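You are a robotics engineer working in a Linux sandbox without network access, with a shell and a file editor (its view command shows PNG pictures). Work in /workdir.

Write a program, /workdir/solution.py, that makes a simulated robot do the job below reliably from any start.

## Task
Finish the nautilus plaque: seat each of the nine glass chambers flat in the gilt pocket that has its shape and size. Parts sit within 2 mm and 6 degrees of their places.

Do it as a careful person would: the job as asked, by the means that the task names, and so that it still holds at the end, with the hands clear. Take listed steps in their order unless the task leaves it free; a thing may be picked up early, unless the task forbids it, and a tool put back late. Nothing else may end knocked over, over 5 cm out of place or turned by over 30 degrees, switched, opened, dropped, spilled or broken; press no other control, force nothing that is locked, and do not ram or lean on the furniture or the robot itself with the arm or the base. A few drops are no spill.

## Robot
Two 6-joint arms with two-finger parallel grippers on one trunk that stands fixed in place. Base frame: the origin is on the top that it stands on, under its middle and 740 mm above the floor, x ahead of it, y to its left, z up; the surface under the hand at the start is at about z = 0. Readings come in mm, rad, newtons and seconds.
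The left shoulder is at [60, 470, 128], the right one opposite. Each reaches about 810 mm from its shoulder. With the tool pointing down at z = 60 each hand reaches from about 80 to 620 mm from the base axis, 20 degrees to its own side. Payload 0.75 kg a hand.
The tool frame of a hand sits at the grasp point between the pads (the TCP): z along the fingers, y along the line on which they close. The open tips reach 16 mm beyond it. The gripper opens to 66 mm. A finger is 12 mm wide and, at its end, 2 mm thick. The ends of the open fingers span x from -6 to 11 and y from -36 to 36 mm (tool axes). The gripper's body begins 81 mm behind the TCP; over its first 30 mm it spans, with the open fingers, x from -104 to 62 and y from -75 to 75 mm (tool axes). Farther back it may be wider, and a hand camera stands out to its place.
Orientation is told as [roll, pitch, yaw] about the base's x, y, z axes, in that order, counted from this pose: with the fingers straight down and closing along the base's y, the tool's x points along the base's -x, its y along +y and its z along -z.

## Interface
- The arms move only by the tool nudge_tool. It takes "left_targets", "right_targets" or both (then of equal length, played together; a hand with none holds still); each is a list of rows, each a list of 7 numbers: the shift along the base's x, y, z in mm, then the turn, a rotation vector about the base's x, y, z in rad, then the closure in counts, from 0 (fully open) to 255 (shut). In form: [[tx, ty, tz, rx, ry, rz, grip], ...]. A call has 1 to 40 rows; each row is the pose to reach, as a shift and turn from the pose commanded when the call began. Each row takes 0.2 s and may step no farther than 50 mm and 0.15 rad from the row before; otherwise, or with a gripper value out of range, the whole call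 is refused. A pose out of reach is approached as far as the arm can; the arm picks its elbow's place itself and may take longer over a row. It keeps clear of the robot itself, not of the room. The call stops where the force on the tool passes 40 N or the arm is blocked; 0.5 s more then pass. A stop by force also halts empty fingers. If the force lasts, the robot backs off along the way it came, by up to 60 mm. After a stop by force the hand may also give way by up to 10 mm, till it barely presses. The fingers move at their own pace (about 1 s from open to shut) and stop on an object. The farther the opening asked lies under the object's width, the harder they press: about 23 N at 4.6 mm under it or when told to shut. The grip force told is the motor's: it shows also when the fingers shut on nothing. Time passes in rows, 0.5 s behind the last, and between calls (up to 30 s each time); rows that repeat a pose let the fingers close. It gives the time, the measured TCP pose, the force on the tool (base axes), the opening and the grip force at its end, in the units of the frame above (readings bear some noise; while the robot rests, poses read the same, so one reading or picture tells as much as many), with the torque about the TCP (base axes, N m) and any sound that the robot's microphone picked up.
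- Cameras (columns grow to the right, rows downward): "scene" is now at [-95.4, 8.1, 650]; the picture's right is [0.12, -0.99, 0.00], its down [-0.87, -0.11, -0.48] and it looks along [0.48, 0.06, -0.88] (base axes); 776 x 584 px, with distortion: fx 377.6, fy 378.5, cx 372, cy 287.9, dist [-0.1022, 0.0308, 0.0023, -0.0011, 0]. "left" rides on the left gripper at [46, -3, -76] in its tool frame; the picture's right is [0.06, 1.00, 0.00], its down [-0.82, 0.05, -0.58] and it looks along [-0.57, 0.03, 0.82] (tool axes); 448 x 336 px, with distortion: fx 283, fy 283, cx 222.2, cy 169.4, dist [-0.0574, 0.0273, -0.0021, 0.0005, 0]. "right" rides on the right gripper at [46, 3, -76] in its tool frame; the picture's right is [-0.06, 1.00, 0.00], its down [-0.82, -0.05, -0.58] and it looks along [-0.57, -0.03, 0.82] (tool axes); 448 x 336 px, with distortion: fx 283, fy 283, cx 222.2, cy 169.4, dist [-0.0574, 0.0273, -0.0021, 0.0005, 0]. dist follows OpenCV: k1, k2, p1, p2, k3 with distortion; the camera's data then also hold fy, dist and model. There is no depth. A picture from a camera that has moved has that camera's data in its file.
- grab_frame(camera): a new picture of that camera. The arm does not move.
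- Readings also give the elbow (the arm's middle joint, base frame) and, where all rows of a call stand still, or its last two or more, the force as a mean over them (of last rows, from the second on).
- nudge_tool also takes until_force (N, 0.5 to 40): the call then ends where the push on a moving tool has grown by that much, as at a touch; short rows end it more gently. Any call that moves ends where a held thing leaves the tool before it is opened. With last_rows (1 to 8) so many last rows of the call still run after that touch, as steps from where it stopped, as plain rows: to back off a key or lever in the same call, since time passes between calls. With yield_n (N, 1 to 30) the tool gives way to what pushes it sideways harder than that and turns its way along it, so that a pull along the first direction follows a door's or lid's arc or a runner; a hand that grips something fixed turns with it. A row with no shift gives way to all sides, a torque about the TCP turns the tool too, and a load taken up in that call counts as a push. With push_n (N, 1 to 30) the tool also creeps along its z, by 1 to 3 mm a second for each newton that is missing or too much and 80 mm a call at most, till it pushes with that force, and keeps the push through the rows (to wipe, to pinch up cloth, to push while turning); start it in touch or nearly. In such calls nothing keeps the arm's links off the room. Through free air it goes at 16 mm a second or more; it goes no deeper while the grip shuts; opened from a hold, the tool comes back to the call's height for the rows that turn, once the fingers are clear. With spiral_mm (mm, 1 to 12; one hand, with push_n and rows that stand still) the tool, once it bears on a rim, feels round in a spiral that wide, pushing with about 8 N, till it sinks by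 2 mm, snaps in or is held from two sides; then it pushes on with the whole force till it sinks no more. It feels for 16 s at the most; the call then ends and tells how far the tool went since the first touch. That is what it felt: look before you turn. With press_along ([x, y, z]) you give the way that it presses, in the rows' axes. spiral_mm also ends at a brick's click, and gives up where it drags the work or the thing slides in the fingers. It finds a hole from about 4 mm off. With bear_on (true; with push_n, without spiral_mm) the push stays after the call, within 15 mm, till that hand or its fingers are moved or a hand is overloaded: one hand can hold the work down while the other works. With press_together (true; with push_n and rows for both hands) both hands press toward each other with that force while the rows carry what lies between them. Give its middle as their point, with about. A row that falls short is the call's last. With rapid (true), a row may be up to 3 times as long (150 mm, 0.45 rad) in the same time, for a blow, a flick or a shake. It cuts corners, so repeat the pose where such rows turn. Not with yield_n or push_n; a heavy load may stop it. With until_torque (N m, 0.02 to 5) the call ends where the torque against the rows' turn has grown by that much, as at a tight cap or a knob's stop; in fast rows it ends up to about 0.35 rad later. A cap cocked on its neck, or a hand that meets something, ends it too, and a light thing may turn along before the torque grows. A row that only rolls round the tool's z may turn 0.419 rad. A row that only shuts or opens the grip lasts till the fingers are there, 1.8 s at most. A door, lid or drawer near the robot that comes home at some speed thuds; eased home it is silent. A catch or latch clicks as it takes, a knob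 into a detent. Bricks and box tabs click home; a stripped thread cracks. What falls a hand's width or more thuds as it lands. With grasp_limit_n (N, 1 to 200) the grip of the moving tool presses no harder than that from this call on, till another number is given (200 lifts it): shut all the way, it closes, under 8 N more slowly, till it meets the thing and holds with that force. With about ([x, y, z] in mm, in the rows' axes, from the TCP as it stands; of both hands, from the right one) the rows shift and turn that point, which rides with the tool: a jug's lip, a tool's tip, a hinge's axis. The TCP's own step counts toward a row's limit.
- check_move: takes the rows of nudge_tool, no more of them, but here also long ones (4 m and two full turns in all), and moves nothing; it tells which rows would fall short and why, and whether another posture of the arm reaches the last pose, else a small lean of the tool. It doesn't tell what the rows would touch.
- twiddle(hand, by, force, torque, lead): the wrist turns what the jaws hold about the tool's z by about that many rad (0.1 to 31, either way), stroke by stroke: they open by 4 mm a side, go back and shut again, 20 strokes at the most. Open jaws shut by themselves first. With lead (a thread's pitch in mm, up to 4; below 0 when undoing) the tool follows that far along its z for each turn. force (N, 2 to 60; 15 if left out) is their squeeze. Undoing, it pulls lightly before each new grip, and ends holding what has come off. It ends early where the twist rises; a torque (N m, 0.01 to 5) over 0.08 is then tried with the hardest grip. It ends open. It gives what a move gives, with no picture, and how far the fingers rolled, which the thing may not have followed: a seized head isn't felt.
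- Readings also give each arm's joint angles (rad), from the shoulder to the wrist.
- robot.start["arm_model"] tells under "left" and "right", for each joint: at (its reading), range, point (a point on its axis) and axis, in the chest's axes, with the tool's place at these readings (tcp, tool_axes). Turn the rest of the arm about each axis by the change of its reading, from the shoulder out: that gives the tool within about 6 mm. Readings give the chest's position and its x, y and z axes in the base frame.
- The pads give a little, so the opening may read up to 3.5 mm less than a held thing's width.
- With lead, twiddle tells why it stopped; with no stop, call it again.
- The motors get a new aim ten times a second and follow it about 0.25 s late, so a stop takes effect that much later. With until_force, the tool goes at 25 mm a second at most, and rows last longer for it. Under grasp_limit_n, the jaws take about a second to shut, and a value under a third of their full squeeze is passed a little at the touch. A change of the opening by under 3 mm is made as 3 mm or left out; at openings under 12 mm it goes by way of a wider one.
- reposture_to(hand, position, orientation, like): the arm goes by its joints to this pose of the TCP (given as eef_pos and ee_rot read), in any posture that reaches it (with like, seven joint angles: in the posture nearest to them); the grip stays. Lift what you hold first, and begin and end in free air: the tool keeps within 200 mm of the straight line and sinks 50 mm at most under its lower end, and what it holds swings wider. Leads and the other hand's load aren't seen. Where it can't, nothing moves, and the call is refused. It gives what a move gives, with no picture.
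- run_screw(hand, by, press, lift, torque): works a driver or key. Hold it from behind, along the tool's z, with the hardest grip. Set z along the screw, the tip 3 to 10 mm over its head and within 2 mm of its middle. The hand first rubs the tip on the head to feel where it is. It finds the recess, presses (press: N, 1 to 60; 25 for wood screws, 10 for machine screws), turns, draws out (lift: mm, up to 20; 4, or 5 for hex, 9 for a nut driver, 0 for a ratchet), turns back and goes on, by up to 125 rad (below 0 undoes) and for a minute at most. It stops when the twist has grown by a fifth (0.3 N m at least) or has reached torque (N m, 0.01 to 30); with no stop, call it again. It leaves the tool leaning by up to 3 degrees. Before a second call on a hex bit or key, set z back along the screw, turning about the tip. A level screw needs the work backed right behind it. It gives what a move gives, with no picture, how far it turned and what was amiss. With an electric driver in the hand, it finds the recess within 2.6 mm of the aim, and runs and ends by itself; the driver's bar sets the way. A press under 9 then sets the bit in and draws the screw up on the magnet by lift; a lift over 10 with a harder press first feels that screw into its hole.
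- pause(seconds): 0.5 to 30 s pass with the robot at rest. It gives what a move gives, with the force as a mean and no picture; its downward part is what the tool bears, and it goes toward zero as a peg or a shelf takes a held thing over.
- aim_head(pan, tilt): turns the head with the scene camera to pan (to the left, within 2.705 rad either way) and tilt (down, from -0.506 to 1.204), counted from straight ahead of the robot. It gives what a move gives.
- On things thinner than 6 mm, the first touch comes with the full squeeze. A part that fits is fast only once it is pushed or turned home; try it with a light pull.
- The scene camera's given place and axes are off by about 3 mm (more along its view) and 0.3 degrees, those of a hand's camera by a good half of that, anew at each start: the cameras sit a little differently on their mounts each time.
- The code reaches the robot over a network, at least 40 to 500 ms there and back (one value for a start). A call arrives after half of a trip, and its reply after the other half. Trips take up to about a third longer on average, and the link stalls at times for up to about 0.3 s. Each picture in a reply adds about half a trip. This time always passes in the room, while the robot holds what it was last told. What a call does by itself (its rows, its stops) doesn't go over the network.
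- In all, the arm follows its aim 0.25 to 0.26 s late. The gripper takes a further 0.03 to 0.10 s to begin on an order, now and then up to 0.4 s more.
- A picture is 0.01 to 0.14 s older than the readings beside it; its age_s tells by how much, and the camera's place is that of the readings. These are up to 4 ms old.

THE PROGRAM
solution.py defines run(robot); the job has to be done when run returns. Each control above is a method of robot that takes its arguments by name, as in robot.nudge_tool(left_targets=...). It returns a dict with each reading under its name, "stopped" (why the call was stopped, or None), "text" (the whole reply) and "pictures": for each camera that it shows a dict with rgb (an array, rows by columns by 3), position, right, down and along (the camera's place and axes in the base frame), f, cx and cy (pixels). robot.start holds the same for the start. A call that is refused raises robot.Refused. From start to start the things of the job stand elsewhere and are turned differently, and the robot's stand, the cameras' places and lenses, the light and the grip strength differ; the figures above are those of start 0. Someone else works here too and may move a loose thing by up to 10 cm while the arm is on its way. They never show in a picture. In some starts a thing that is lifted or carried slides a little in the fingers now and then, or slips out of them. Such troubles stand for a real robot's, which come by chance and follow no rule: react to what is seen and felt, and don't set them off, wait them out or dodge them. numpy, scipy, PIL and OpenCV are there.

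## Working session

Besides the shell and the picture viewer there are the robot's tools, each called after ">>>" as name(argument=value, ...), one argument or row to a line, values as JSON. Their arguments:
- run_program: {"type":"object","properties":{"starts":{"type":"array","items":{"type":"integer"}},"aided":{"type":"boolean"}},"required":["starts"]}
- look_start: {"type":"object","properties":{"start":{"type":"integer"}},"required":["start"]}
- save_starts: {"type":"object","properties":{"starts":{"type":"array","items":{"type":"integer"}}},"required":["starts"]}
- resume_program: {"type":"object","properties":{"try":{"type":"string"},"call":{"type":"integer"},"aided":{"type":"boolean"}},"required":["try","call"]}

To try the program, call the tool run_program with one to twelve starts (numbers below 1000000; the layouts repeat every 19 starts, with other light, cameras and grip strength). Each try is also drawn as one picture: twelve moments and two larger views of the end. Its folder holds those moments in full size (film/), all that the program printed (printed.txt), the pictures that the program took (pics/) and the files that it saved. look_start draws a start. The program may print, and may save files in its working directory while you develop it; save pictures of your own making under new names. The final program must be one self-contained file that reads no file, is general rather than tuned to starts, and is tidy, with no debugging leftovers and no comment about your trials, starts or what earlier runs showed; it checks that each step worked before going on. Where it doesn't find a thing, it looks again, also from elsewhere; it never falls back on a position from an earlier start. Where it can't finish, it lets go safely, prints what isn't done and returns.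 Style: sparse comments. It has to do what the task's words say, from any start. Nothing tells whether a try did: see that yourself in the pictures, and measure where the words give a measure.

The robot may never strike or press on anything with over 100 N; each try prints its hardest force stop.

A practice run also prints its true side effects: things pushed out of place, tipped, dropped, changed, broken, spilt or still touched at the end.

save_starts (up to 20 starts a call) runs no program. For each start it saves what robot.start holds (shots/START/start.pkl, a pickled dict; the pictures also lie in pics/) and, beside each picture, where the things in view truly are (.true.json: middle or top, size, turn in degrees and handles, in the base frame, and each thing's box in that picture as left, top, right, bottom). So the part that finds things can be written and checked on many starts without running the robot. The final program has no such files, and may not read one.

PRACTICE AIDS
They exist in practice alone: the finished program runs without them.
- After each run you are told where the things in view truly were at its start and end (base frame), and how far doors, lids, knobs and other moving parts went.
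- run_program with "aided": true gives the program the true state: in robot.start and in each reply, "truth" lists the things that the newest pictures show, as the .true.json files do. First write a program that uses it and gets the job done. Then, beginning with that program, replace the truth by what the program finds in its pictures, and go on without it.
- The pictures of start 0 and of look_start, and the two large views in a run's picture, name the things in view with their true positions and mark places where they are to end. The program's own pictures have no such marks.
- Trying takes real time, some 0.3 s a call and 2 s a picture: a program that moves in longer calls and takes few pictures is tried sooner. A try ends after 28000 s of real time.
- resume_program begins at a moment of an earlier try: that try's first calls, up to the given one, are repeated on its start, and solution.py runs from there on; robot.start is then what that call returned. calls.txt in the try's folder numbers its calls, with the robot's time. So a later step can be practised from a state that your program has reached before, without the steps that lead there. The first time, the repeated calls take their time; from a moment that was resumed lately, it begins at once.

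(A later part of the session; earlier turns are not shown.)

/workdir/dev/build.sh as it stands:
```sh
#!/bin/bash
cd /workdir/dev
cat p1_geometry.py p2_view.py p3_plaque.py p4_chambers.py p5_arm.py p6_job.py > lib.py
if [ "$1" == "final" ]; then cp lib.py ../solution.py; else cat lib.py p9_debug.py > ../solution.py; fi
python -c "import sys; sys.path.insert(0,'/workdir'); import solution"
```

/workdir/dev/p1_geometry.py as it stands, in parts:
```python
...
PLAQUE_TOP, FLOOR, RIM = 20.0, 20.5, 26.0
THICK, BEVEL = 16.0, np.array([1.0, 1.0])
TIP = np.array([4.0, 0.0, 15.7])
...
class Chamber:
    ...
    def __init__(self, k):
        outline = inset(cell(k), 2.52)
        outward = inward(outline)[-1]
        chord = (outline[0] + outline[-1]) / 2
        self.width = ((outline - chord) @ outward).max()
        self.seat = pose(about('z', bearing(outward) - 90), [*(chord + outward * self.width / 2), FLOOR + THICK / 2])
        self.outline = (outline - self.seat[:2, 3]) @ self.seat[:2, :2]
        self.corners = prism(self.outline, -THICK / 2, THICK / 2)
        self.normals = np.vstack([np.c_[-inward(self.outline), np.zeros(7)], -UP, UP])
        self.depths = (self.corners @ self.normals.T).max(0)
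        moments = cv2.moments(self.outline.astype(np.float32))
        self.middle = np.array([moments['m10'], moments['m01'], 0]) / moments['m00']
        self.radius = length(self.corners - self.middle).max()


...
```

```bash
cd /workdir/dev; cat p6_job.py
```

```text
# ---------------------------------------------------------------- the job

FAMILIES = [(0, 1, 2)] * 3 + [(3, 4)] * 2 + [(5, 6)] * 2 + [(7,), (8,)]
LIGHTNESS = [-0.27, -0.14, 0.16, 0.10, 0.30, 0.29, 0.36, 0.34, 0.0]  # log(green) against the table's
CRUISE = 52.0  # height of the lowest point of hand and load on the way
BODY = np.array([(x, y, -81) for x in np.linspace(-104, 62, 6) for y in np.linspace(-75, 75, 6)], float)
WORK_CENTRE, WORK_HALF = np.array([270.0, 0.0]), np.array([220.0, 470.0])


def upright(heading, origin):
    """The tool pointing down, with its camera looking towards heading."""
    return pose(about('z', heading) @ DOWNWARD, origin)


def hand_points(width):
    corners = np.array([finger(width, side) for side in (1, -1)])
    tips, roots = corners[:, [1, 2, 3, 7]], corners[:, [0, 5, 4, 6]]
    return np.concatenate([tips + (roots - tips) * u for u in (0, 0.12, 0.25, 0.5, 1)]).reshape(-1, 3)


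def within(outline, points, margin):
    normals = inward(outline)
    return (points[:, :2] @ normals.T > (outline * normals).sum(1) - margin).all(1)


class Job:
    def __init__(self, robot):
        self.robot = robot
        self.arms = [Arm(robot, side) for side in ('left', 'right')]
        self.plaque = None
        self.scene = None
        self.spots = {}
        self.known = {}
        self.seated = set()

    # ---- getting about

    def travel(self, arm, target, load=np.empty((0, 3))):
        """Up, across and down to target. load holds the corners of what is carried, in the tool's frame."""
        self.make_way(arm)
        points = np.vstack([hand_points(arm.width), BODY, load])

        def raised(T):
            return shifted(T, UP * max(0, CRUISE - apply(T, points)[:, 2].min()))

        if raised(arm.tool)[2, 3] > arm.tool[2, 3] + 4:
            arm.go(raised(arm.tool), 20)
        arm.go(raised(target), 30 if arm.holding else 40)
        if raised(target)[2, 3] > target[2, 3] + 0.5:
            arm.go(target, 15)

    def park(self, arm):
        target = upright(0, arm.shoulder * [1, 1, 0] + [290, 0, 190])
        if length(arm.tool[:3, 3] - target[:3, 3]) > 40:
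            if arm.tool[2, 3] < 90:
                arm.go(shifted(arm.tool, UP * (95 - arm.tool[2, 3])), 20)
            arm.go(target)

    def make_way(self, arm):
        self.park(self.arms[1 - self.arms.index(arm)])

    def look_at(self, arm, spot, swing=0.0, height=80.0, slant=32.0):
        """A view of spot, slant degrees off the vertical, from about swing degrees off the shoulder's side."""
        self.make_way(arm)
        outward = bearing(spot - arm.shoulder)
        ahead = (height + 76 - spot[2]) * np.tan(np.radians(slant)) - 46
        for extra in (0, 30, 60, 90, 120):
            heading = outward + swing + np.copysign(extra, swing)
            target = upright(heading, [*(spot[:2] - about('z', heading)[:2, 0] * ahead), height])
            if arm.reaches(target):
                self.travel(arm, target)
                return arm.look()
        raise Trouble('no view of the place can be reached')

    def ground(self, points, without):
        """The height of the plaque and of the other chambers under points."""
        local = apply(inverse(self.plaque), points)
        height = np.where((abs(local[:, :2]) < PLAQUE_HALF + 1).all(1), PLAQUE_TOP, 0.0)
        for k, chamber in enumerate(CHAMBERS):
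            height[within(cell(k), local, 0.5)] = RIM
        for k, chamber in enumerate(CHAMBERS):
            if k != without and (k in self.seated or k in self.known):
                corners = apply(self.plaque @ chamber.seat if k in self.seated else self.known[k], chamber.corners)
                outline = cv2.convexHull(corners[:, :2].astype(np.float32))[:, 0].astype(float)
                height = np.maximum(height, within(outline, points, 1) * corners[:, 2].max())
        return height

    def clearance(self, tool, width, k):
        """How far the fingers and the gripper's body stay above the things around chamber k."""
        fingers, body = apply(tool, hand_points(width)), apply(tool, BODY)
        under_body = self.ground(body, k)
        for spots in self.spots.values():
            for spot in spots[:1]:
                under_body = np.maximum(under_body, 32.0 * (length(body[:, :2] - spot[:2]) < 40))
        return min((fingers[:, 2] - self.ground(fingers, k)).min(), (body[:, 2] - np.maximum(under_body, 8)).min() - 3)

    # ---- finding things

    def survey(self, pan=None):
        """Finds the plaque and likely places of the chambers with the head's camera."""
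        for arm in self.arms:
            self.park(arm)
        if pan is not None:
            self.robot.aim_head(pan=pan, tilt=1.1)
        picture = self.robot.grab_frame(camera='scene')['pictures']['scene']
        view = self.scene = View(picture, picture_pose(picture))
        rough = search_plaque(view, pose(origin=[*WORK_CENTRE, 0]), np.array([160, 300]), np.arange(-180, 180, 4), step=2.0)
        plaque = search_plaque(view, rough, 8, np.arange(-4, 4.1), step=1.0)
        if self.plaque is None:
            self.plaque = plaque
        table, valid, _ = view.from_above(view.log, WORK_CENTRE, WORK_HALF, 6.0, 0.0)
        level = np.median(table[valid][:, 1])
        smooth = blur(view.log, 1.0)
        for k in range(9):
            ranked = []
            for strength, spot in colour_spots([view], k, WORK_CENTRE, WORK_HALF, 18.0):
                red, green, blue = sample(smooth, view.project(spot[None]))[0]
                miss = length(np.array([red - green, blue - green, green - level]) - [*HUES[k], LIGHTNESS[k]])
                ranked.append((miss - 2 * min(strength, 0.3) + 0.6 * self.on_plaque(spot, 4), spot))
            self.spots[k] = [spot for cost, spot in sorted(ranked, key=lambda entry: entry[0]) if cost < 0.8]
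        return plaque

    def on_plaque(self, spot, margin=0.0):
        return bool((abs(apply(inverse(self.plaque), spot)[:2]) < PLAQUE_HALF + margin).all())

    def calibrate(self, arm):
        """Learns where the arm and its camera truly are from views of the plaque."""
        self.make_way(arm)
        centre, sightings = self.plaque[:3, 3], []
        outward = bearing(centre - arm.shoulder)
        for swing, height, lean in ((0, 135, 0), (-95, 105, 0), (95, 105, 0), (30, 85, -15), (-40, 150, 10), (60, 135, 0), (-60, 120, 0)):
            heading = outward + swing
            near = min(length((centre - arm.shoulder)[:2]), 535)
            origin = arm.shoulder + about('z', outward)[:, 0] * near - about('z', heading)[:, 0] * 0.4 * height
            target = upright(heading, [*origin[:2], height]) @ pose(about('y', lean))
            if not arm.reaches(target):
                continue
            self.travel(arm, target)
            view = arm.look()
            if not sightings:
                shift = fit_fingers(view, arm.tool, arm.width)
                if shift is not None:
                    arm.mount = shifted(arm.mount, -shift)
                    view.camera = arm.tool @ arm.mount
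            guess = search_plaque(view, self.plaque, 40, np.arange(-12, 13, 2), np.arange(0.88, 1.13, 0.04))
            seen, count, share = fit_plaque(view, guess, (8, 6, 5, 4, 3, 2, 2), stiffness_of(30, 10))
            if count > 100 and share > 0.65:
                sightings.append((arm.joints, inverse(view.camera) @ seen))
                if arm.calibrate(sightings, self.plaque) > 4:
                    return False
                if len(sightings) == 4:
                    return True
        return False

    def covers(self, extra=()):
        return [apply(self.plaque @ CHAMBERS[k].seat, CHAMBERS[k].corners) for k in self.seated] + list(extra)

    def track_plaque(self, view, guess, extra=(), ranges=(6, 4, 3, 2, 2)):
        """The plaque's pose as this view shows it, or None."""
        known, self.plaque = self.plaque, guess
        seen, count, share = fit_plaque(view, guess, ranges, stiffness_of((4, 4, 1), (0.3, 0.3, 2)), self.covers(extra))
        good = count >= 25 and share > 0.6
        self.plaque = levelled(seen, 0) if good else known
        return seen if good else None

    def refind_plaque(self, arm, load=np.empty((0, 3))):
        """Looks for the plaque from above, then with the head's camera."""
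        for attempt in range(3):
            guess = self.survey(0.25 * (attempt - 1)) if attempt else self.plaque
            centre = guess[:3, 3]
            outward = bearing(centre - arm.shoulder)
            origin = arm.shoulder + about('z', outward)[:, 0] * min(length((centre - arm.shoulder)[:2]) - 70, 520)
            self.travel(arm, upright(outward, [*origin[:2], 150]), load)
            view = arm.look()
            extra = [apply(arm.tool, load)] if len(load) else []
            for points in extra:
                view.clear[view.shadow(points, 6)] = 0
            for found in (guess, search_plaque(view, guess, 120, np.arange(-36, 37, 2))):
                if self.track_plaque(view, found, ranges=(8, 6, 4, 3, 2, 2)) is not None:
                    return
        raise Trouble('the plaque is not to be seen')

    def arm_for(self, k, spot):
        seat = (self.plaque @ CHAMBERS[k].seat)[:3, 3]

        def effort(arm):
            to_spot, to_seat = (length((point - arm.shoulder)[:2]) for point in (spot, seat))
            return to_spot + 1000 * (to_spot > 565) + 400 * (to_seat > 575)

        return min(self.arms, key=effort)

    def examine(self, arm, k, spot):
        """Finds a chamber of k's colour near spot; gives its number and pose, or None."""
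        spot = np.array([*spot[:2], 32.0 if self.on_plaque(spot) else 15.0])
        views = []
        for swing in (-40, 40, 110, -110):
            view = self.look_at(arm, spot, swing, spot[2] + 68)
            for points in self.covers():
                view.clear[view.shadow(points)] = 0
            views.append(view)
            near = [point for _, point in colour_spots(views, k, spot[:2], 60, spot[2]) if length(point - spot) < 36]
            if not near and len(views) == 1 and not self.on_plaque(spot, 20):
                return None
            spot = near[0] if near else spot
            if len(views) > 1:
                for chosen in (views, views[-2:]) if len(views) > 2 else (views,):
                    found = identify(chosen, [j for j in FAMILIES[k] if j not in self.seated], spot)
                    if found:
                        return found
        return None

    def places(self, k):
        """Where to look for chamber k: where it was seen, where the head sees it, then all over the table."""
        if k in self.known:
            yield self.known.pop(k)[:3, 3]
        elif self.spots.get(k):
            yield from self.spots[k][:len(FAMILIES[k])]
        for pan in (0.0, 0.3 if k % 2 == 0 else -0.3):
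            self.survey(pan)
            yield from self.spots[k][:len(FAMILIES[k]) + 2]
        for arm in self.arms:
            for x, y in ((130, 0.6), (250, 0.75), (400, 0.7), (400, 0.3), (250, 0.4), (250, 0.05), (130, 0.25)):
                try:
                    view = self.look_at(arm, np.array([x, y * arm.shoulder[1], 15]), 0, 170, 24)
                except Trouble:
                    continue
                for strength, spot in colour_spots([view], k, view.camera[:2, 3], 240, 18.0)[:2]:
                    if strength > 0.2:
                        yield spot

    def locate(self, k):
        tried = []
        for spot in self.places(k):
            taken = [T[:3, 3] for j, T in self.known.items()] + [(self.plaque @ CHAMBERS[j].seat)[:3, 3] for j in self.seated]
            if any(length((spot - other)[:2]) < 14 for other in taken) or sum(length((spot - other)[:2]) < 20 for other in tried) > 1:
                continue
            tried.append(spot)
            arm = self.arm_for(k, spot)
            try:
                found = self.examine(arm, k, spot)
            except Trouble:
                continue
            if found:
                self.known[found[0]] = found[1]
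                if found[0] == k:
                    return arm, found[1]
        raise Trouble('it is not to be found')

    # ---- handling

    def seat_pose(self, k, plaque=None):
        return (self.plaque if plaque is None else plaque) @ CHAMBERS[k].seat

    def grips(self, k, chamber):
        """Ways to take a chamber, as (cost, tool's pose in the chamber's frame, width gripped)."""
        shape, slope = CHAMBERS[k], tilt(chamber)
        down = -chamber[2, :3]
        to_tip = pose(origin=-TIP)
        if 55 < slope < 125:
            sink = unit(down * [1, 1, 0])
            bottom, top = (shape.corners @ sink).max(), (shape.corners @ sink).min()
            for cost, height in ((0, 10), (1, 13)):
                tip = shape.middle + sink * (max(bottom - height, top + 9) - shape.middle @ sink)
                for across in (UP, -UP):
                    yield cost, pose(np.c_[np.cross(across, sink), across, sink], tip) @ to_tip, THICK
            return
        flipped = slope >= 125
        low = apply(chamber, shape.corners)[:, 2].min() < 3 and (slope < 6 or slope > 174)
        tip = np.array([0, 0, (9.2 if low else 7.8) - THICK / 2]) * (-1 if flipped else 1)
        for preference, heading in ((0, 0), (1, 180)):
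            square = about('z', heading) @ (np.eye(3) if flipped else DOWNWARD)
            if flipped:
                for lean in (35, 20):
                    yield (35 - lean) / 5, pose(about('y', -lean) @ square, tip) @ to_tip, shape.width
                continue
            axis = unit(np.cross(square[:, 2], down))
            for share in (0, 0.3, 0.6, 1) if slope > 6 else (0,):
                yield preference + share * slope / 3, pose(turn(axis * np.radians(slope) * share) @ square, tip) @ to_tip, shape.width

    def choose_grip(self, arm, k, chamber):
        options = []
        for cost, grip, width in self.grips(k, chamber):
            if tilt(chamber) < 55 and arm.joints_for(self.seat_pose(k) @ grip) is None:
                cost += 8
            for spare in (12, 8, 5):
                room = self.clearance(chamber @ grip, width + spare, k)
                options.append((cost + (12 - spare) / 4 + 3 * max(0, 1 - room), len(options), grip, width, spare))
        for cost, _, grip, width, spare in sorted(options):
            if cost < 45 and arm.reaches(chamber @ grip @ pose(origin=-32 * UP), chamber @ grip):
                return grip, width, spare
        raise Trouble('it cannot be gripped where it lies')

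    def recheck(self, view, k, chamber, reach):
        """The chamber's pose refined in a close view; raises Trouble if it is no longer there."""
        for points in self.covers():
            view.clear[view.shadow(points)] = 0
        _, poses, scores = fit_chambers([view], [k], chamber[None], [(r, 1) for r in (reach, 6, 4, 3, 2, 2)],
                                        stiffness_of((3, 3, 0.3), (0.3, 0.3, 3)), anchored=True)
        if scores[0] < 0.42:
            raise Trouble('it is no longer where it was')
        return poses[0]

    def pick(self, arm, k, chamber):
        """Grips and lifts chamber k; gives its pose in the tool's frame."""
        grip, width, spare = self.choose_grip(arm, k, chamber)
        self.travel(arm, chamber @ grip @ pose(origin=-32 * UP))
        chamber = self.recheck(arm.look(), k, chamber, 10)
        arm.open_to(width + spare)
        above = chamber @ grip @ pose(origin=-17 * UP)
        arm.go(above, 8)
        arm.settle(above, tolerance=0.8)
        arm.line(chamber @ grip, 5, until_force=14)
        arm.settle(chamber @ grip, tolerance=0.9, steps=2)
        chamber = self.known[k] = self.recheck(arm.look(), k, chamber, 8)
        miss = difference(inverse(chamber) @ arm.tool @ pose(origin=TIP), grip @ pose(origin=TIP))
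        if abs(miss[:3] @ grip[:3, 2]) > 3.5 or length(miss[:3]) > 5:
            raise Trouble('the fingers did not get round it')
        arm.open_to(0)
        if not width - 5 < arm.width < width + 3:
            raise Trouble('the grip has the wrong width')
        arm.holding = arm.width
        held = squared(inverse(arm.tool) @ chamber)
        arm.go(shifted(arm.tool, UP * 30), 12)
        return self.in_hand(arm, arm.look(), k, held)

    def in_hand(self, arm, view, k, held):
        """The pose of the held chamber in the tool's frame, as the view shows it."""
        tool = arm.tool
        axes = tool[:3, :3]
        changes = np.array([[x, 0, z, 0, pitch, 0] for x in (0, -4, 4, -9, 9) for z in (0, -3, 4) for pitch in (0, -0.25, 0.25)], float)
        _, steady, steady_score = fit_chambers([view], [k], (tool @ held)[None], [(r, 1) for r in (5, 4, 3, 2, 2)],
                                               stiffness_of((1, 1, 0.5), (0.7, 0.7, 2), axes), anchored=True)
        _, slid, slid_score = fit_chambers([view], [k] * len(changes), tool @ moved(held, changes),
                                           [(9, 45), (7, 25), (5, 12), (4, 8), (3, 6), (2, 6), (2, 6)],
                                           stiffness_of((5, 1, 3), (2, 12, 4), axes), anchored=True)
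        found, score = (slid[0], slid_score[0]) if slid_score[0] > steady_score[0] + 0.05 else (steady[0], steady_score[0])
        self.known[k] = found
        if score < 0.35:
            raise Trouble('it is not seen in the fingers')
        return inverse(tool) @ found

    def fits_seat(self, arm, k, held):
        """Whether the chamber, held like this, can be put right down into its pocket."""
        tool = self.seat_pose(k) @ inverse(held)
        return (tool[2, 2] < -0.93 and self.clearance(tool, arm.width, k) > -2
                and arm.reaches(shifted(tool, UP * 32), tool))

    def insert(self, arm, k, held):
        shape = CHAMBERS[k]

        def goal(height):
            return shifted(self.seat_pose(k, plaque), UP * (height - FLOOR)) @ inverse(held)

        def observe():
            view = arm.look()
            now = self.in_hand(arm, view, k, held)
            return now, self.track_plaque(view, plaque, [apply(arm.tool @ now, shape.corners)])

        plaque = self.plaque
        for attempt in range(4):
            self.travel(arm, goal(CRUISE), apply(held, shape.corners))
            held, seen = observe()
            if seen is None:
                self.refind_plaque(arm, apply(held, shape.corners))
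            plaque = self.plaque if seen is None else seen
            if not self.fits_seat(arm, k, held):
                break
            if seen is None:
                continue
            arm.go(goal(41), 8)
            arm.settle(goal(41), tolerance=0.8)
            arm.go(goal(RIM + 4), 5)
            for _ in range(3):
                held, seen = observe()
                plaque = plaque if seen is None else seen
                error = difference(goal(RIM + 4), arm.tool)
                if length(error[:2]) < 0.6 and abs(error[5]) < 0.02 or length(error[:2]) > 4:
                    break
                arm.settle(goal(RIM + 4), wrist_only=True, tolerance=0.35, steps=3)
            if length(error[:2]) > 4:
                continue
            arm.line(shifted(arm.tool, UP * (goal(FLOOR - 1.5)[2, 3] - arm.tool[2, 3])), 3, until_force=14)
            held, seen = observe()
            plaque = plaque if seen is None else seen
            heights = apply(inverse(plaque) @ arm.tool @ held, shape.corners[:7])[:, 2]
            if heights.mean() < FLOOR + 2.5 and heights.max() < RIM - 1.2:
                self.release(arm, 9)
                return True
        self.set_down(arm, k, held)
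        return False

    def release(self, arm, spare):
        arm.open_to(arm.width + spare)
        arm.go(arm.tool @ pose(origin=-24 * UP), 6)

    def free_spots(self, k):
        """Bare, level places on the table, with the room around each."""
        self.survey()
        colours, valid, grid = self.scene.from_above(blur(chroma(self.scene), 1), WORK_CENTRE + [30, 0], WORK_HALF + 50, 4.0, 0.0)
        lightness = self.scene.from_above(blur(self.scene.log[..., 1], 1), WORK_CENTRE + [30, 0], WORK_HALF + 50, 4.0, 0.0)[0]
        woody = valid & (off_hue(colours, WOOD, 0.8, 1.5) < 0.12)
        table = np.median(colours[woody], 0)
        bare = valid & (length(colours - table) < 0.13) & (abs(lightness - np.median(lightness[woody])) < 0.5)
        room = ndimage.distance_transform_edt(np.pad(bare, 1))[1:-1, 1:-1] * 4
        chosen = room[::4, ::4] > CHAMBERS[k].radius + 6
        return grid[::4, ::4][chosen], room[::4, ::4][chosen]

    def set_down(self, arm, k, held):
        """Puts the held chamber on a bare place, as nearly right way up as the hand can turn it."""
        shape = CHAMBERS[k]
        load = apply(held, shape.corners)
        upside_down = held[2, 2] > 0.5
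        face = held[:3, :3] @ (shape.normals[0] if upside_down else -UP)
        wanted = np.degrees(np.arccos(np.clip(face[2], -1, 1)))
        lean = min(wanted, 48 if abs(face[1]) > 0.7 or face[0] > 0 else 35)
        tilted = DOWNWARD @ turn(-unit(np.cross(UP, face)) * np.radians(lean))
        spots, room = self.free_spots(k)
        seat = self.seat_pose(k)[:3, 3]
        taker = min(self.arms, key=lambda other: length(seat - other.shoulder))
        taker = arm if length((seat - arm.shoulder)[:2]) < 560 else taker
        reach = np.array([length((spots - other.shoulder)[:, :2]) for other in (arm, taker)])
        costs = (np.maximum(reach.max(0) - 480, 0) / 2 + np.maximum(300 - reach.min(0), 0) - np.minimum(room, 70)
                 + length(spots - [250, 0, 0]) / 20)
        for spot in spots[np.argsort(costs)[:40]]:
            for swing in (0, 45, -45, 90, -90, 135, -135):
                rotation = about('z', bearing(spot - arm.shoulder) + swing) @ tilted
                corners = load @ rotation.T
                target = pose(rotation, spot - [*corners.mean(0)[:2], corners[:, 2].min()])
                back = unit(target[:3, 2] * [-1, -1, 0]) * 30 * (wanted - lean > 25)
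                if min(self.clearance(shifted(target, way), arm.width + 6, k) for way in (0 * UP, back)) > 1 \
                        and arm.reaches(shifted(target, UP * CRUISE), target, shifted(target, back)):
                    self.travel(arm, shifted(target, UP * 14), load)
                    arm.settle(shifted(target, UP * 14), tolerance=1.5, steps=2)
                    arm.line(shifted(target, -UP), 4, until_force=14)
                    self.known[k] = arm.tool @ held
                    if back.any():
                        arm.open_to(arm.width + 6)
                        arm.go(shifted(arm.tool, back + 2 * UP), 5)
                    else:
                        self.release(arm, 12)
                    return
        raise Trouble('there is no room to put it down')

    def let_go(self, arm):
        """Lowers whatever the hand holds until it rests, opens, and draws back."""
        if arm.holding:
            try:
                arm.line(shifted(arm.tool, UP * (20 - arm.tool[2, 3])), 5, until_force=12)
            except Trouble:
                pass
            arm.open_to(arm.width + 10)
        elif arm.grip == 255 and arm.width > 8:
            arm.open_to(arm.width + 10)
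        if arm.tool[2, 3] < 70:
            arm.line(shifted(arm.tool, UP * (75 - arm.tool[2, 3])), 8)
        arm.open_to(OPEN)

    def is_seated(self, k, chamber, plaque=None):
        shape = CHAMBERS[k]
        miss = difference(chamber @ pose(origin=shape.middle), self.seat_pose(k, plaque) @ pose(origin=shape.middle))
        return length(miss[:2]) < 2 and miss[2] < 1.8 and tilt(chamber) < 4.5 and abs(miss[5]) < np.radians(5)

    def inspect(self, arm, kinds):
        """Looks at pockets from two sides; gives the chambers that lie seated in them."""
        spot = np.mean([self.seat_pose(k)[:3, 3] for k in kinds], 0)
        views = []
        for swing in (-45, 45):
            view = self.look_at(arm, spot, swing, 95)
            self.seated |= set(kinds)
            seen = self.track_plaque(view, self.plaque)
            self.seated -= set(kinds)
            if seen is None:
                return set()
            views.append((view, seen))
        for view, seen in views:
            view.camera = self.plaque @ inverse(seen) @ view.camera
        good = set()
        for k in kinds:
            chamber, score = fit_seated([view for view, _ in views], k, self.seat_pose(k))
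            if score > 0.4 and self.is_seated(k, chamber):
                good.add(k)
        return good

    def seat(self, k):
        for attempt in range(8):
            arm = None
            try:
                arm, chamber = self.locate(k)
                held = self.pick(arm, k, chamber)
                if not self.fits_seat(arm, k, held):
                    self.set_down(arm, k, held)
                elif self.insert(arm, k, held):
                    self.let_go(arm)
                    if self.inspect(arm, [k]):
                        self.seated.add(k)
                        self.known.pop(k, None)
                        return
            except (Trouble, self.robot.Refused) as trouble:
                print(f'chamber {k + 1}: {trouble}')
                if arm is None:
                    return
            self.let_go(arm)

    def prepare(self):
        for arm in self.arms:
            arm.open_to(OPEN)
        for pan in (None, 0.0, 0.3, -0.3):
            self.plaque = None
            self.survey(pan)
            if all(self.calibrate(arm) for arm in self.arms):
                return
        raise Trouble('the plaque is not to be seen')

    def work(self):
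        self.prepare()
        for k in range(9):
            self.seat(k)


def run(robot):
    job = Job(robot)
    try:
        job.work()
    except (Trouble, robot.Refused) as trouble:
        print(f'stopped: {trouble}')
    for arm in job.arms:
        try:
            job.let_go(arm)
            job.park(arm)
        except (Trouble, robot.Refused) as trouble:
            print(f'the {arm.side} arm is not parked: {trouble}')
    missing = [k + 1 for k in range(9) if k not in job.seated]
    print(f'not seated, counted from the smallest: {missing}' if missing else 'all nine chambers are seated')
```

```bash
cd /workdir/dev; cat dbg.py ov.py mkset.py t_id.py t_hand.py t_mot5.py; ls; ls sets ../runs
```

```text
from lib import *
import pickle,sys,time
sys.path.insert(0,'/workdir/tmp');from common import montage
np.set_printoptions(suppress=True,linewidth=200,precision=2)
SIZES=[(26,27),(29,37),(32,36),(41,33),(48,34),(38,43),(44,58),(50,52),(66,52)]
def tr(T,k):
    for t in T or []:
        if t['name'].endswith('chamber') and tuple(int(v) for v in t['size'][:2])==SIZES[k]: return t
def truthpose(k,T):
    c=CHAMBERS[k];P=T@inverse(c.seat);o=inset(cell(k),2.52);return apply(P,[[*(o.min(0)+o.max(0))/2,FLOOR+8]])[0],bearing(P[:3,0])-90
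def load(run): return pickle.load(open(f'/workdir/runs/{run}/log.pkl','rb'))
def unpack(PICS,p):
    v=View(PICS[p[0]]['pic'],p[1]);v.clear=np.unpackbits(p[2])[:v.clear.size].reshape(v.clear.shape).astype(np.float32);v.id=p[0];return v
def overlay(v,k,T,z=2,half=70,like=False,text=''):
    im=v.rgb if not like else np.dstack([likeness(v,k)*255]*3)
    im=im*(.75+.25*v.clear[...,None])
    im=cv2.resize(im.astype(np.uint8),None,fx=z,fy=z,interpolation=cv2.INTER_CUBIC);uv=(v.project(apply(T,CHAMBERS[k].corners))+.5)*z-.5
    f=(inverse(T)@v.camera)[:3,3]@CHAMBERS[k].normals.T>CHAMBERS[k].depths
    for a,b,u,fa,fb,_ in zip(*CHAMBER_EDGES):
        if f[fa] or f[fb]: cv2.circle(im,tuple(np.round((uv[a]+(uv[b]-uv[a])*u)*8).astype(int).tolist()),10,(255,0,0),-1,cv2.LINE_AA,3)
    c=np.round(uv.mean(0)).astype(int);h=half*z;im=np.pad(im,((h,h),(h,h),(0,0)));c=np.clip(c,0,[447*z,335*z]);im=im[c[1]:c[1]+2*h,c[0]:c[0]+2*h].copy()
    cv2.putText(im,f'{v.id} {text}',(4,16),0,.55,(255,255,0),2);return im
def deg(d): return np.r_[d[:3],np.degrees(d[3:])]
from dbg import *
run=sys.argv[1];ids=[int(a) for a in sys.argv[2].split(',')];z=int(sys.argv[3]) if len(sys.argv)>3 else 3;half=int(sys.argv[4]) if len(sys.argv)>4 else 60
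cols=int(sys.argv[5]) if len(sys.argv)>5 else 4
PICS,LOG=load(run);ims=[]
for i in ids:
    L=[l for l in LOG if 'k' in l and any(p[0]==i for p in l['views'])]
    if not L:
        im=cv2.resize(np.asarray(PICS[i]['pic']['rgb']),(2*z*half,int(1.5*z*half)));ims.append(np.pad(im,((0,2*z*half-im.shape[0]),(0,0),(0,0))));continue
    l=max(L,key=lambda l:l['score']);p=[p for p in l['views'] if p[0]==i][0]
    ims.append(overlay(unpack(PICS,p),l['k'],l['pose'],z,half,text=f"{l['kind']} k{l['k']} {l['score']:.2f}"))
    t=tr(PICS[i]['truth'],l['k']);c,yaw=truthpose(l['k'],l['pose'])
    print(i,l['kind'],l['k'],'est',c,round(yaw,1),round(float(tilt(l['pose'])),1),'truth',t and (t['centre'],t['yaw'],t.get('tilt')))
montage(ims,cols,'m1.png')
# collects held / straddled views with truth into small files
from dbg import *
import glob,os
for run in sys.argv[1:]:
    PICS,LOG=load(run);H=[];I=[];S=[];seen=set()
    for l in LOG:
        if l['kind'] in ('in_hand','recheck') and l['views'][0][0] not in seen:
            p=l['views'][0];seen.add(p[0]);P=PICS[p[0]];t=tr(P['truth'],l['k'])
            if t: H.append(dict(run=run,id=p[0],kind=l['kind'],pic=P['pic'],cam=p[1],tool=P['tool'],k=l['k'],t=t,prior=l['prior'],width=P['width']))
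        if l['kind']=='identify_call':
            T=PICS[l['views'][-1][0]]['truth'];c=[(length(np.array(t['centre'][:2])-l['spot'][:2]),k,t) for k in range(9) if (t:=tr(T,k))]
            c=min(c,key=lambda x:x[0]) if c else (99,None,None)
            I.append(dict(run=run,views=[(PICS[p[0]]['pic'],p) for p in l['views']],kinds=l['kinds'],spot=l['spot'],k=c[1] if c[0]<25 else None,t=c[2]))
    os.makedirs('sets',exist_ok=True);pickle.dump((H,I),open(f'sets/{run}.pkl','wb'));print(run,len(H),len(I))
from dbg import *
import glob,lib
I=[h for f in sorted(glob.glob(sys.argv[1] if len(sys.argv)>1 else 'sets/*.pkl')) for h in pickle.load(open(f,'rb'))[1]]
F=lib.fit_chambers;R=[]
def spy(*a,**k): r=F(*a,**k);R.append(r);return r
lib.fit_chambers=spy
ims=[];done=set()
for h in I:
    t=h['t'];key=(h['run'],h['k'],t and tuple(t['centre']))
    if len(h['views'])!=2 or key in done or h['k'] not in h['kinds']: continue
    done.add(key);vs=[unpack({p[0]:dict(pic=pic)},p) for pic,p in h['views']];R.clear();t0=time.time()
    r=lib.identify(vs,h['kinds'],h['spot']);ks,Ps,sc=R[0];T=Ps[0];c,yaw=truthpose(ks[0],T)
    d=difference(Ps,T);o=(ks!=ks[0])|(length(d[:,:3])>6)|(length(d[:,3:])>.35)
    print([v.id for v in vs],h['k'],ks[0],'OK  ' if r else 'None',np.r_[c-t['centre'],(yaw-t['yaw']+180)%360-180].round(1),'tilt %.1f/%d'%(tilt(T),t['tilt']),'z',t['centre'][2],'sc %.2f %.2f'%(sc[0],sc[o][0] if o.any() else 0),'%.1fs'%(time.time()-t0))
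    if not r or abs(tilt(T)-t['tilt'])>3: ims+=[overlay(v,ks[0],T,3,45) for v in vs]
if ims: montage(ims[:30],6,'m1.png')
from dbg import *
import glob
H=[h for f in sorted(glob.glob('sets/*.pkl')) for h in pickle.load(open(f,'rb'))[0]]
ims=[]
for h in H:
    if h['kind']!='in_hand' or h['t']['tilt']>1: continue
    k=h['k'];v=View(h['pic'],h['cam']);v.id=h['id'];tool=h['tool'];t=h['t']
    T=pose(about('z',t['yaw']+90))@CHAMBERS[k].seat;T=shifted(T,t['centre']-truthpose(k,T)[0]-[2.5,1,0]);held=squared(inverse(tool)@T);ax=tool[:3,:3]
    _,A,sa=fit_chambers([v],[k],(tool@held)[None],[(r,1) for r in (12,9,7,5,4,3,2,2)],stiffness_of((3,.5,.5),(.3,.3,2),ax),anchored=True)
    _,B,sb=fit_chambers([v],[k],A,[(r,1) for r in (3,3,2,2,2)],stiffness_of((5,1,3),(2,12,4),ax),anchored=True)
    ch=np.array([[x,0,z,0,p,0] for x in (0,-4,4,-9,9) for z in (0,-3,4) for p in (0,-.25,.25)],float)
    _,C,sc=fit_chambers([v],[k]*len(ch),tool@moved(held,ch),[(9,45),(7,25),(5,12),(4,8),(3,6),(2,6),(2,6)],stiffness_of((5,1,3),(2,12,4),ax),anchored=True)
    f=lambda X:deg(difference(inverse(tool)@X[0],held)).round(1)
    print(h['id'],k,'%.2f %.2f %.2f'%(sa[0],sb[0],sc[0]),f(A),f(B),f(C))
    if len(ims)<24 and abs(f(C)[4])>4: ims+=[overlay(v,k,B[0],2,90,text='%.2f'%sb[0]),overlay(v,k,C[0],2,90,text='%.2f'%sc[0])]
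if ims: montage(ims,4,'m1.png')
from t_mot import *
np.set_printoptions(precision=2,formatter={'float':lambda x:'%6.2f'%x})
D=[]
for r in (19,20,21):
    for s in ('left','right'):
        st,L=pickle.load(open(f'/workdir/runs/014_start{r}/mot.pkl','rb'));a=Arm(Fake(st),s);O=data(f'014_start{r}',s)
        for o in O: o['J']=a.forward(o['qc'])[1];o['Ji']=np.linalg.inv(o['J']);o['rad']=unit((o['T'][:3,3]-a.shoulder)*[1,1,0])
        D.append((length((a.tool[:3,3]-a.shoulder)[:2]),a.tool,a.forward(a.joints)[1],[o for o in O if o['tag']!='hold' and abs(o['dq']).max()>0]))
def slack(x,r):
    u=(r-450)/100;return np.r_[0,x[0]+x[1]*u,x[2]+x[3]*u,0,x[4],0]*1e-3,(x[5:11]+np.r_[0,x[11]*u,x[12]*u,0,0,0])*1e-3
def run(x,gain):
    E=[]
    for r0,T0,J0,O in D:
        off=J0@slack(x,r0)[0]*x[13];off[3:]=T0[:3,:3].T@off[3:]
        for o in O:
            c,b=slack(x,o['r']);q=o['q']-o['dq'];R=o['C'][:3,:3]
            for p in o['path']+o['Ji']@np.r_[off[:3],R@off[3:]]: q=np.clip(q,p-c-b,p-c+b)
            e=o['J']@(o['q']-q);off=off+gain*np.r_[e[:3],R.T@e[3:]]
            E.append([e[:3]@o['rad'],e[:3]@np.cross(UP,o['rad']),e[2],*e[3:]*200,o['tag']=='small'])
    return np.array(E)
x0=np.r_[-17.5,-4.5,-10,-.6,1.5,3.1,13.3,7.9,1.7,3.6,3,3.1,.2,.77]
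for gain in (0,.15,.3,.6):
    f=least_squares(lambda x:np.r_[(run(x,gain)[:,:6]/[.5,.5,1,1,1,1]).ravel(),(x-x0)/5],x0,loss='soft_l1',max_nfev=8);E=run(f.x,gain);sm=E[:,6]>0
    print(gain,f.x,'\n  small',E[sm,:6].std(0),abs(E[sm,:6]).max(0),'\n  travel',E[~sm,:6].std(0),abs(E[~sm,:6]).max(0))
a.py
b.py
build.sh
cal.pkl
dbg.py
lib.py
m1.png
mkset.py
mot.pkl
old
ov.py
p1_geometry.py
p2_view.py
p3_plaque.py
p4_chambers.py
p5_arm.py
p6_job.py
p9_debug.py
sets
t_arm.py
t_cal.py
t_col.py
t_fing.py
t_fit.py
t_hand.py
t_id.py
t_inc.py
t_m.py
t_mot.py
t_mot2.py
t_mot3.py
t_mot4.py
t_mot5.py
t_mot6.py
t_ov.py
t_res.py
t_shape.py
t_shape2.py
x_motion.py
../runs:
002_start1
003_start0
004_start0
005_start0
006_start0
007_start0
008_start20
008_start22
009_start19
009_start20
009_start21
009_start23
009_start24
009_start25
009_start29
009_start31
009_start32
009_start34
009_start35
009_start37
010_start19
011_start19
012_start19
013_start19
014_start19
014_start20
014_start21

sets:
013_start19.pkl
```

View /workdir/start0/pics/000_scene.png

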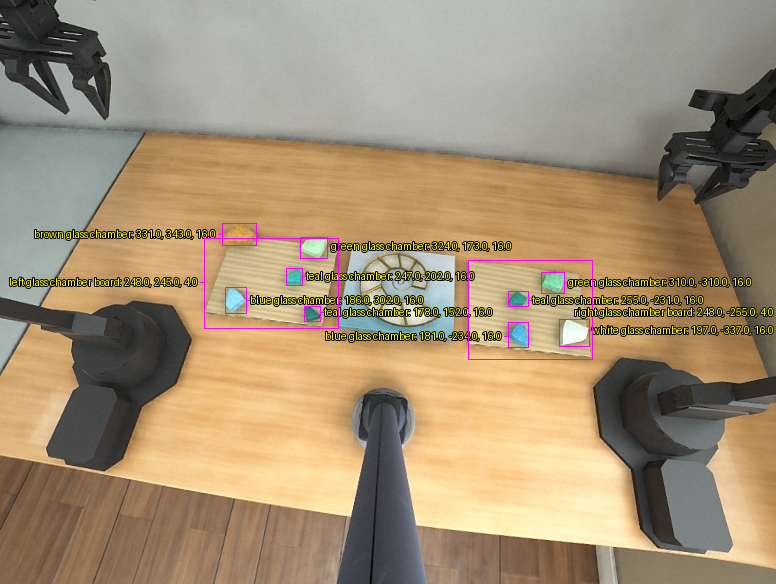

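```bash
cd /workdir/dev; cat t_mot6.py; cat x_motion.py | head -60; sed -i 's/THICK, BEVEL = 16.0, np.array(\[1.0, 1.0\])/THICK, BEVEL = 16.0, np.array([1.0, 1.3])/; s/inset(cell(k), 2.52)/inset(cell(k), 2.58)/' p1_geometry.py; ./build.sh; python t_id.py; python t_hand.py
```

```text
exec(open('t_mot5.py').read().split('x0=np.r_')[0])
x=np.r_[-18,-5,-7.1,0,-1,2.85,13.05,7.1,1.45,3.1,2.6,2.9,-.2,.77];E=run(x,.2);O=[o for d in D for o in d[3]]
for o,e in zip(O,E):
    if abs(e[2])>2.6: print(o['tag'],int(o['r']),e[:3],(o['dq']*1e3).round()[:5],'cmd j2',((o['path'][:,1]-o['path'][0,1])*1e3).round()[-8:].astype(int),'j3',((o['path'][:,2]-o['path'][0,2])*1e3).round()[-8:].astype(int))

import pickle
def run(robot):
    L=[];rng=np.random.default_rng(1)
    class Spy:
        start=robot.start;Refused=robot.Refused
        def __getattr__(s,name):
            def call(**kw):
                r=getattr(robot,name)(**kw)
                if name!='check_move': L.append(dict(name=name,kw=kw,tag=tag,reply={k:v for k,v in r.items() if k not in('pictures','truth')}))
                return r
            return call
    tag='init';job=Job(Spy())
    for arm in job.arms:
        tag='park';job.make_way(arm);sg=1 if arm.side=='left' else -1
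        for i in range(14):
            while True:
                p=np.array([rng.uniform(150,380),sg*rng.uniform(-110,350) if i%2 else sg*rng.uniform(-110,60),110]);T=upright(rng.uniform(-180,180),p)
                if arm.reaches(T): break
            tag='travel';arm.go(T)
            tag='hold';arm.read(job.robot.pause(seconds=1.0))
            for d,pace in (([0,0,-12],8),([0,0,-10],5),([rng.normal()*2,rng.normal()*2,0],5),([0,0,-8],3),([0,0,25],10)):
                T=shifted(T,d);tag='small';arm.go(T,pace)
    pickle.dump(({k:v for k,v in robot.start.items() if k!='pictures'},L),open('mot.pkl','wb'))
[9, 10] 0 0 OK   [-3.2 -1.4 -0.3  0.2] tilt 0.1/0 z 16.0 sc 0.69 0.47 0.5s
[19, 20] 0 0 OK   [-2.  -0.7 -1.  -1.9] tilt 6.5/0 z 28.0 sc 0.69 0.54 0.5s
[52, 53] 0 0 OK   [-2.9 -1.   0.1 -7.8] tilt 29.5/25 z 34.0 sc 0.65 0.59 0.5s
[58, 59] 1 1 OK   [-3.6 -1.4 -0.7 -0.5] tilt 1.2/0 z 16.0 sc 0.80 0.55 0.5s
[66, 67] 1 1 OK   [-3.7 -1.5 -2.2  0.5] tilt 1.3/0 z 24.0 sc 0.73 0.48 0.5s
[72, 73] 1 1 OK   [-3.3 -1.2 -2.  -0.2] tilt 1.1/0 z 8.0 sc 0.74 0.58 0.6s
[75, 76] 0 0 OK   [-3.5 -1.8 -1.7 -0. ] tilt 1.7/0 z 8.0 sc 0.62 0.46 0.5s
[79, 80] 2 2 OK   [-3.2 -1.4 -0.8 -0.3] tilt 0.7/0 z 16.0 sc 0.85 0.48 0.5s
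[136, 137] 3 3 OK   [-3.2 -1.1 -0.7  0.2] tilt 0.5/0 z 16.0 sc 0.79 0.48 0.5s
[166, 167] 3 3 OK   [-3.3 -1.   0.5  0.2] tilt 1.7/0 z 8.0 sc 0.82 0.47 0.5s
[177, 178] 3 3 OK   [-3.4 -0.2 -0.2  0.5] tilt 1.4/0 z 8.0 sc 0.83 0.48 0.5s
[184, 185] 3 3 OK   [-3.1 -0.8  0.9  0.5] tilt 1.8/0 z 8.0 sc 0.83 0.49 0.4s
[203, 204] 4 4 OK   [-3.5 -1.6 -0.3 -0.2] tilt 0.7/0 z 16.0 sc 0.87 0.52 0.4s
[209, 210] 4 4 OK   [-3.6 -2.  -0.4 -1.2] tilt 1.1/0 z 8.0 sc 0.77 0.48 0.4s
[221, 222] 4 4 OK   [-3.3 -1.3 -1.2  0.4] tilt 1.2/0 z 8.0 sc 0.81 0.46 0.4s
[227, 228] 4 4 OK   [-3.7 -1.  -1.2 -0.7] tilt 0.7/0 z 8.0 sc 0.84 0.48 0.4s
[233, 234] 4 4 OK   [-3.  -1.4 -0.3 -0.4] tilt 0.8/0 z 8.0 sc 0.77 0.48 0.4s
[247, 248] 4 4 OK   [-3.9 -1.2 -1.  -0.4] tilt 0.6/0 z 8.0 sc 0.84 0.49 0.4s
[253, 254] 4 4 OK   [-3.7 -1.3 -1.  -0.3] tilt 0.7/0 z 8.0 sc 0.86 0.46 0.4s
[259, 260] 4 4 OK   [-3.1 -0.8 -1.1 -0.5] tilt 0.6/0 z 8.0 sc 0.84 0.50 0.4s
[265, 266] 5 5 OK   [-3.8 -1.4 -0.8  0.2] tilt 1.1/0 z 16.0 sc 0.76 0.49 0.4s
[273, 274] 6 6 OK   [-3.2 -1.  -0.5 -0.1] tilt 0.8/0 z 16.0 sc 0.70 0.43 0.4s
[410, 411] 7 7 OK   [-3.8 -1.3 -0.2 -0.2] tilt 1.0/0 z 16.0 sc 0.70 0.46 0.3s
[421, 422] 8 8 OK   [-3.3 -1.1 -1.2 -0.1] tilt 0.9/0 z 16.0 sc 0.77 0.47 0.3s
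[427, 428] 8 8 OK   [-2.7 -1.1 -1.2 -0.2] tilt 1.1/0 z 8.0 sc 0.76 0.47 0.3s
[431, 432] 8 8 OK   [-2.8 -1.2 -1.3 -0.6] tilt 0.5/0 z 8.0 sc 0.76 0.46 0.3s
[437, 438] 8 8 OK   [-3.6 -1.3 -1.2 -0.3] tilt 0.8/0 z 8.0 sc 0.75 0.48 0.3s
[443, 444] 8 8 OK   [-2.7 -1.4 -1.5 -0.2] tilt 1.4/0 z 8.0 sc 0.74 0.47 0.3s
[449, 450] 8 8 OK   [-3.2 -0.8 -1.3 -0.8] tilt 0.8/0 z 8.0 sc 0.77 0.49 0.3s
[455, 456] 8 8 OK   [-3.2 -0.5 -1.3 -0.1] tilt 0.5/0 z 8.0 sc 0.76 0.48 0.3s
13 0 0.72 0.80 0.79 [ 0.1  0.2  0.2  0.1  0.  -1. ] [ 0.1  0.1  0.1  3.1  0.4 -0.3] [ 0.1  0.1  0.2  2.9  0.5 -0.3]
44 0 0.56 0.55 0.58 [-0.1 -0.1  0.4  0.  -0.  -1.6] [-0.5 -0.2  0.8  0.9 -2.5 -1.7] [-0.5 -0.2  1.1  0.9 -0.6 -1.2]
62 1 0.67 0.79 0.81 [ 0.9 -0.1 -0.3  0.2  0.1 -0.3] [ 0.5 -0.2  0.5  3.2  0.1 -0.3] [ 0.4 -0.2  0.7  3.4 -0.  -0.3]
70 1 0.62 0.63 0.70 [ 2.4 -0.1  0.8 -0.   0.  -0.6] [ 1.8 -0.1  1.6  0.2 -1.6 -0.4] [  0.6  -0.    2.    0.6 -13.4   0.4]
125 2 0.68 0.68 0.69 [-0.5  0.  -0.  -0.   0.  -0.1] [-0.3  0.1 -0.1 -0.5  1.6 -0.3] [-0.4  0.1 -0.1 -0.4  1.4 -0.3]
127 2 0.79 0.84 0.85 [ 0.6  0.1  0.5  0.   0.  -0.1] [ 0.4  0.1  0.9 -0.7  0.9 -0.6] [ 0.4  0.1  0.9 -0.8  1.  -0.7]
128 2 0.73 0.79 0.81 [-0.2  0.1  0.1  0.1  0.  -0.2] [ 0.2  0.2 -0.4  0.4 -0.  -0.1] [-0.3  0.1  0.4 -0.3  0.8 -0.6]
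129 2 0.77 0.77 0.77 [ 0.4  0.1 -0.1  0.1  0.   0.1] [ 0.3  0.1  0.1  1.1 -0.3  0.2] [ 0.3  0.1  0.2  1.1 -0.2  0.3]
140 3 0.70 0.67 0.71 [ 1.2 -0.   0.1 -0.  -0.1 -0. ] [ 0.   0.1  1.4  1.  -6.6  1. ] [ 1.  -0.1  0.4  0.7 -1.2  0.3]
152 3 0.78 0.80 0.82 [ 1.8 -0.   1.  -0.1 -0.1 -1.2] [ 1.7 -0.1  1.2  0.2 -1.3 -1. ] [ 1.8 -0.1  1.1  0.2 -1.3 -1.1]
158 3 0.76 0.81 0.81 [ 2.6 -0.   0.7 -0.  -0.1 -0.9] [ 2.4 -0.1  1.   0.9 -1.6 -0.7] [ 2.4 -0.1  1.1  0.9 -1.4 -0.7]
164 3 0.78 0.83 0.84 [ 1.9 -0.1  0.9 -0.  -0.1 -1.2] [ 1.7 -0.1  1.2  0.5 -0.9 -1. ] [ 1.7 -0.1  1.2  0.7 -1.  -1. ]
170 3 0.65 0.65 0.66 [ 0.7 -0.   0.  -0.  -0.1 -1. ] [ 0.1 -0.1  0.7  1.  -3.1 -0.3] [ 0.2 -0.2  0.6  1.  -2.7 -0.4]
172 3 0.71 0.70 0.74 [ 1.1 -0.1 -0.   0.  -0.1  0.4] [ 0.9 -0.2  0.2  0.7 -0.1  0.7] [ 0.9 -0.2  0.1  0.7 -1.1  0.6]
173 3 0.72 0.71 0.73 [ 1.  -0.1  0.2 -0.  -0.1  0.4] [ 0.8 -0.1  0.6  0.6  1.2  0.7] [0.8 0.1 0.6 0.4 2.2 0.1]
174 3 0.75 0.74 0.75 [ 0.5 -0.   0.   0.  -0.1  0.3] [ 0.4 -0.   0.2  0.4  0.9  0.2] [ 0.5 -0.   0.   0.4 -1.3  0.2]
181 3 0.67 0.68 0.70 [ 0.9 -0.  -0.2 -0.  -0.1 -1.2] [ 0.6 -0.1  0.1  0.7 -2.  -0.9] [-1.6  0.4  3.4  1.3 -7.9  0.2]
188 3 0.65 0.65 0.68 [ 0.3 -0.   0.2  0.  -0.  -0.6] [ 0.1 -0.1  0.6  0.6 -1.3 -0.3] [ 0.3 -0.2  0.3  0.6 -0.6 -0.2]
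200 3 0.75 0.80 0.81 [ 1.6 -0.1  0.9 -0.1 -0.1 -0. ] [ 1.3 -0.2  1.2  0.7 -1.2  0.1] [ 1.3 -0.2  1.3  0.8 -1.   0.2]
207 4 0.80 0.81 0.81 [-0.6  0.2  0.3 -0.1 -0.1 -0.5] [-0.6  0.2  0.3 -0.3 -0.2 -0.5] [-0.6  0.2  0.3 -0.3 -0.2 -0.5]
213 4 0.85 0.86 0.86 [ 0.   0.2 -0.1  0.2  0.1 -0.1] [ 0.   0.2 -0.   0.6  0.2  0. ] [-0.   0.2  0.   0.8  0.1  0.1]
214 4 0.73 0.75 0.77 [ 0.8  0.2  0.1  0.  -0.  -0.3] [ 0.7  0.2  0.2  0.1 -0.3 -0.3] [ 0.6  0.2  0.6 -0.1  3.9 -0.5]
225 4 0.78 0.82 0.82 [ 1.   0.2  1.2 -0.2 -0.1 -0.3] [ 1.   0.3  1.3 -1.1  0.3 -0.5] [ 1.1  0.3  1.3 -1.   0.1 -0.5]
231 4 0.80 0.81 0.80 [ 1.6  0.2  1.1 -0.2 -0.1  0.5] [ 1.6  0.3  1.2 -1.2  0.3  0.3] [ 1.4  0.3  1.6 -0.7  2.8  0.4]
237 4 0.87 0.88 0.88 [ 0.   0.2 -0.1  0.1  0.1 -0. ] [ 0.1  0.2 -0.1 -0.2  1.  -0.1] [ 0.1  0.2 -0.1 -0.3  1.1 -0.1]
238 4 0.77 0.75 0.77 [ 0.9  0.2  0.5 -0.  -0.  -0.3] [ 0.9  0.2  0.6 -0.5  0.8 -0.5] [ 0.8  0.3  0.9 -0.3  4.2 -0.7]
239 4 0.76 0.81 0.81 [ 1.   0.2  0.4 -0.  -0.  -0.2] [ 0.9  0.2  0.7  0.   2.7 -0.4] [ 0.9  0.2  0.7  0.1  2.6 -0.4]
251 4 0.76 0.77 0.78 [ 1.8  0.2  0.9 -0.1 -0.   0.1] [ 1.7  0.2  1.2 -0.3  0.4 -0. ] [ 1.6  0.2  1.5 -0.1  3.6  0.1]
257 4 0.80 0.80 0.78 [ 1.3  0.2  0.9 -0.1 -0.1  0.5] [ 1.3  0.2  1.  -0.7 -0.   0.4] [ 1.2  0.3  1.3 -0.8  3.1  0.3]
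263 4 0.80 0.82 0.82 [ 1.   0.2  0.9 -0.1 -0.  -0.3] [ 1.   0.3  1.  -0.9  0.5 -0.5] [ 1.   0.2  1.  -0.7  0.4 -0.4]
269 5 0.64 0.65 0.65 [-0.9 -0.   0.7 -0.1 -0.   0.1] [-0.9  0.   0.8 -1.  -0.   0.1] [-0.9  0.   0.7 -1.1  0.4  0.1]
281 6 0.41 0.38 0.63 [-3.4  0.4 -0.4  0.1 -0.   1. ] [-3.3  0.3 -1.1  2.  -4.2  1.3] [ 0.3  0.1 -0.1 -0.5  0.2 -0.5]
321 6 0.82 0.83 0.83 [ 1.6  0.2  0.8 -0.1 -0.  -0.3] [ 1.6  0.2  0.9 -0.2 -0.  -0.3] [ 1.6  0.2  0.9 -0.3  0.  -0.3]
322 6 0.73 0.73 0.74 [ 1.1  0.3  0.2  0.  -0.  -0.3] [ 1.1  0.3  0.2  0.2 -0.2 -0.3] [ 1.1  0.3  0.2  0.2 -0.1 -0.2]
326 6 0.78 0.80 0.79 [ 1.4  0.3  0.2 -0.  -0.1 -0.1] [ 1.4  0.3  0.2  0.3 -0.4 -0. ] [ 1.4  0.3  0.2  0.5 -0.7  0. ]
414 7 0.84 0.85 0.85 [ 1.  -0.1  0.7  0.  -0.  -0.6] [ 1.  -0.1  0.8  0.5 -0.6 -0.5] [ 1.  -0.1  0.7  0.5 -0.9 -0.5]
435 8 0.71 0.71 0.74 [ 0.9  0.2  0.8  0.1  0.2 -0.2] [ 0.9  0.3  1.1 -0.5  1.1 -0.4] [ 0.6  0.2  1.3 -0.1  4.9 -0.6]
441 8 0.75 0.77 0.77 [ 1.3  0.2  1.   0.2  0.2 -0.2] [ 1.3  0.2  1.2  0.6  0.4 -0.1] [ 1.3  0.2  1.2  0.6  0.4 -0.2]
447 8 0.79 0.82 0.82 [ 1.6  0.3  0.6  0.2  0.2 -0.7] [ 1.6  0.3  0.8  0.9  0.1 -0.7] [ 1.6  0.3  0.8  1.   0.  -0.7]
453 8 0.76 0.76 0.75 [ 1.   0.2  0.3  0.1  0.1 -0.4] [ 1.   0.3  0.4 -0.   0.6 -0.5] [ 1.   0.3  0.5 -0.4  0.8 -0.5]
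459 8 0.77 0.78 0.79 [ 0.9  0.2  0.9  0.1  0.1 -0.1] [ 0.9  0.3  1.1 -0.2  0.8 -0.3] [ 0.6  0.3  1.3  0.2  4.6 -0.7]
465 8 0.79 0.79 0.79 [ 1.2  0.3  0.3  0.1  0.1 -0.1] [ 1.2  0.3  0.4 -0.5  0.9 -0.3] [ 1.2  0.3  0.4 -0.4  0.9 -0.3]
```

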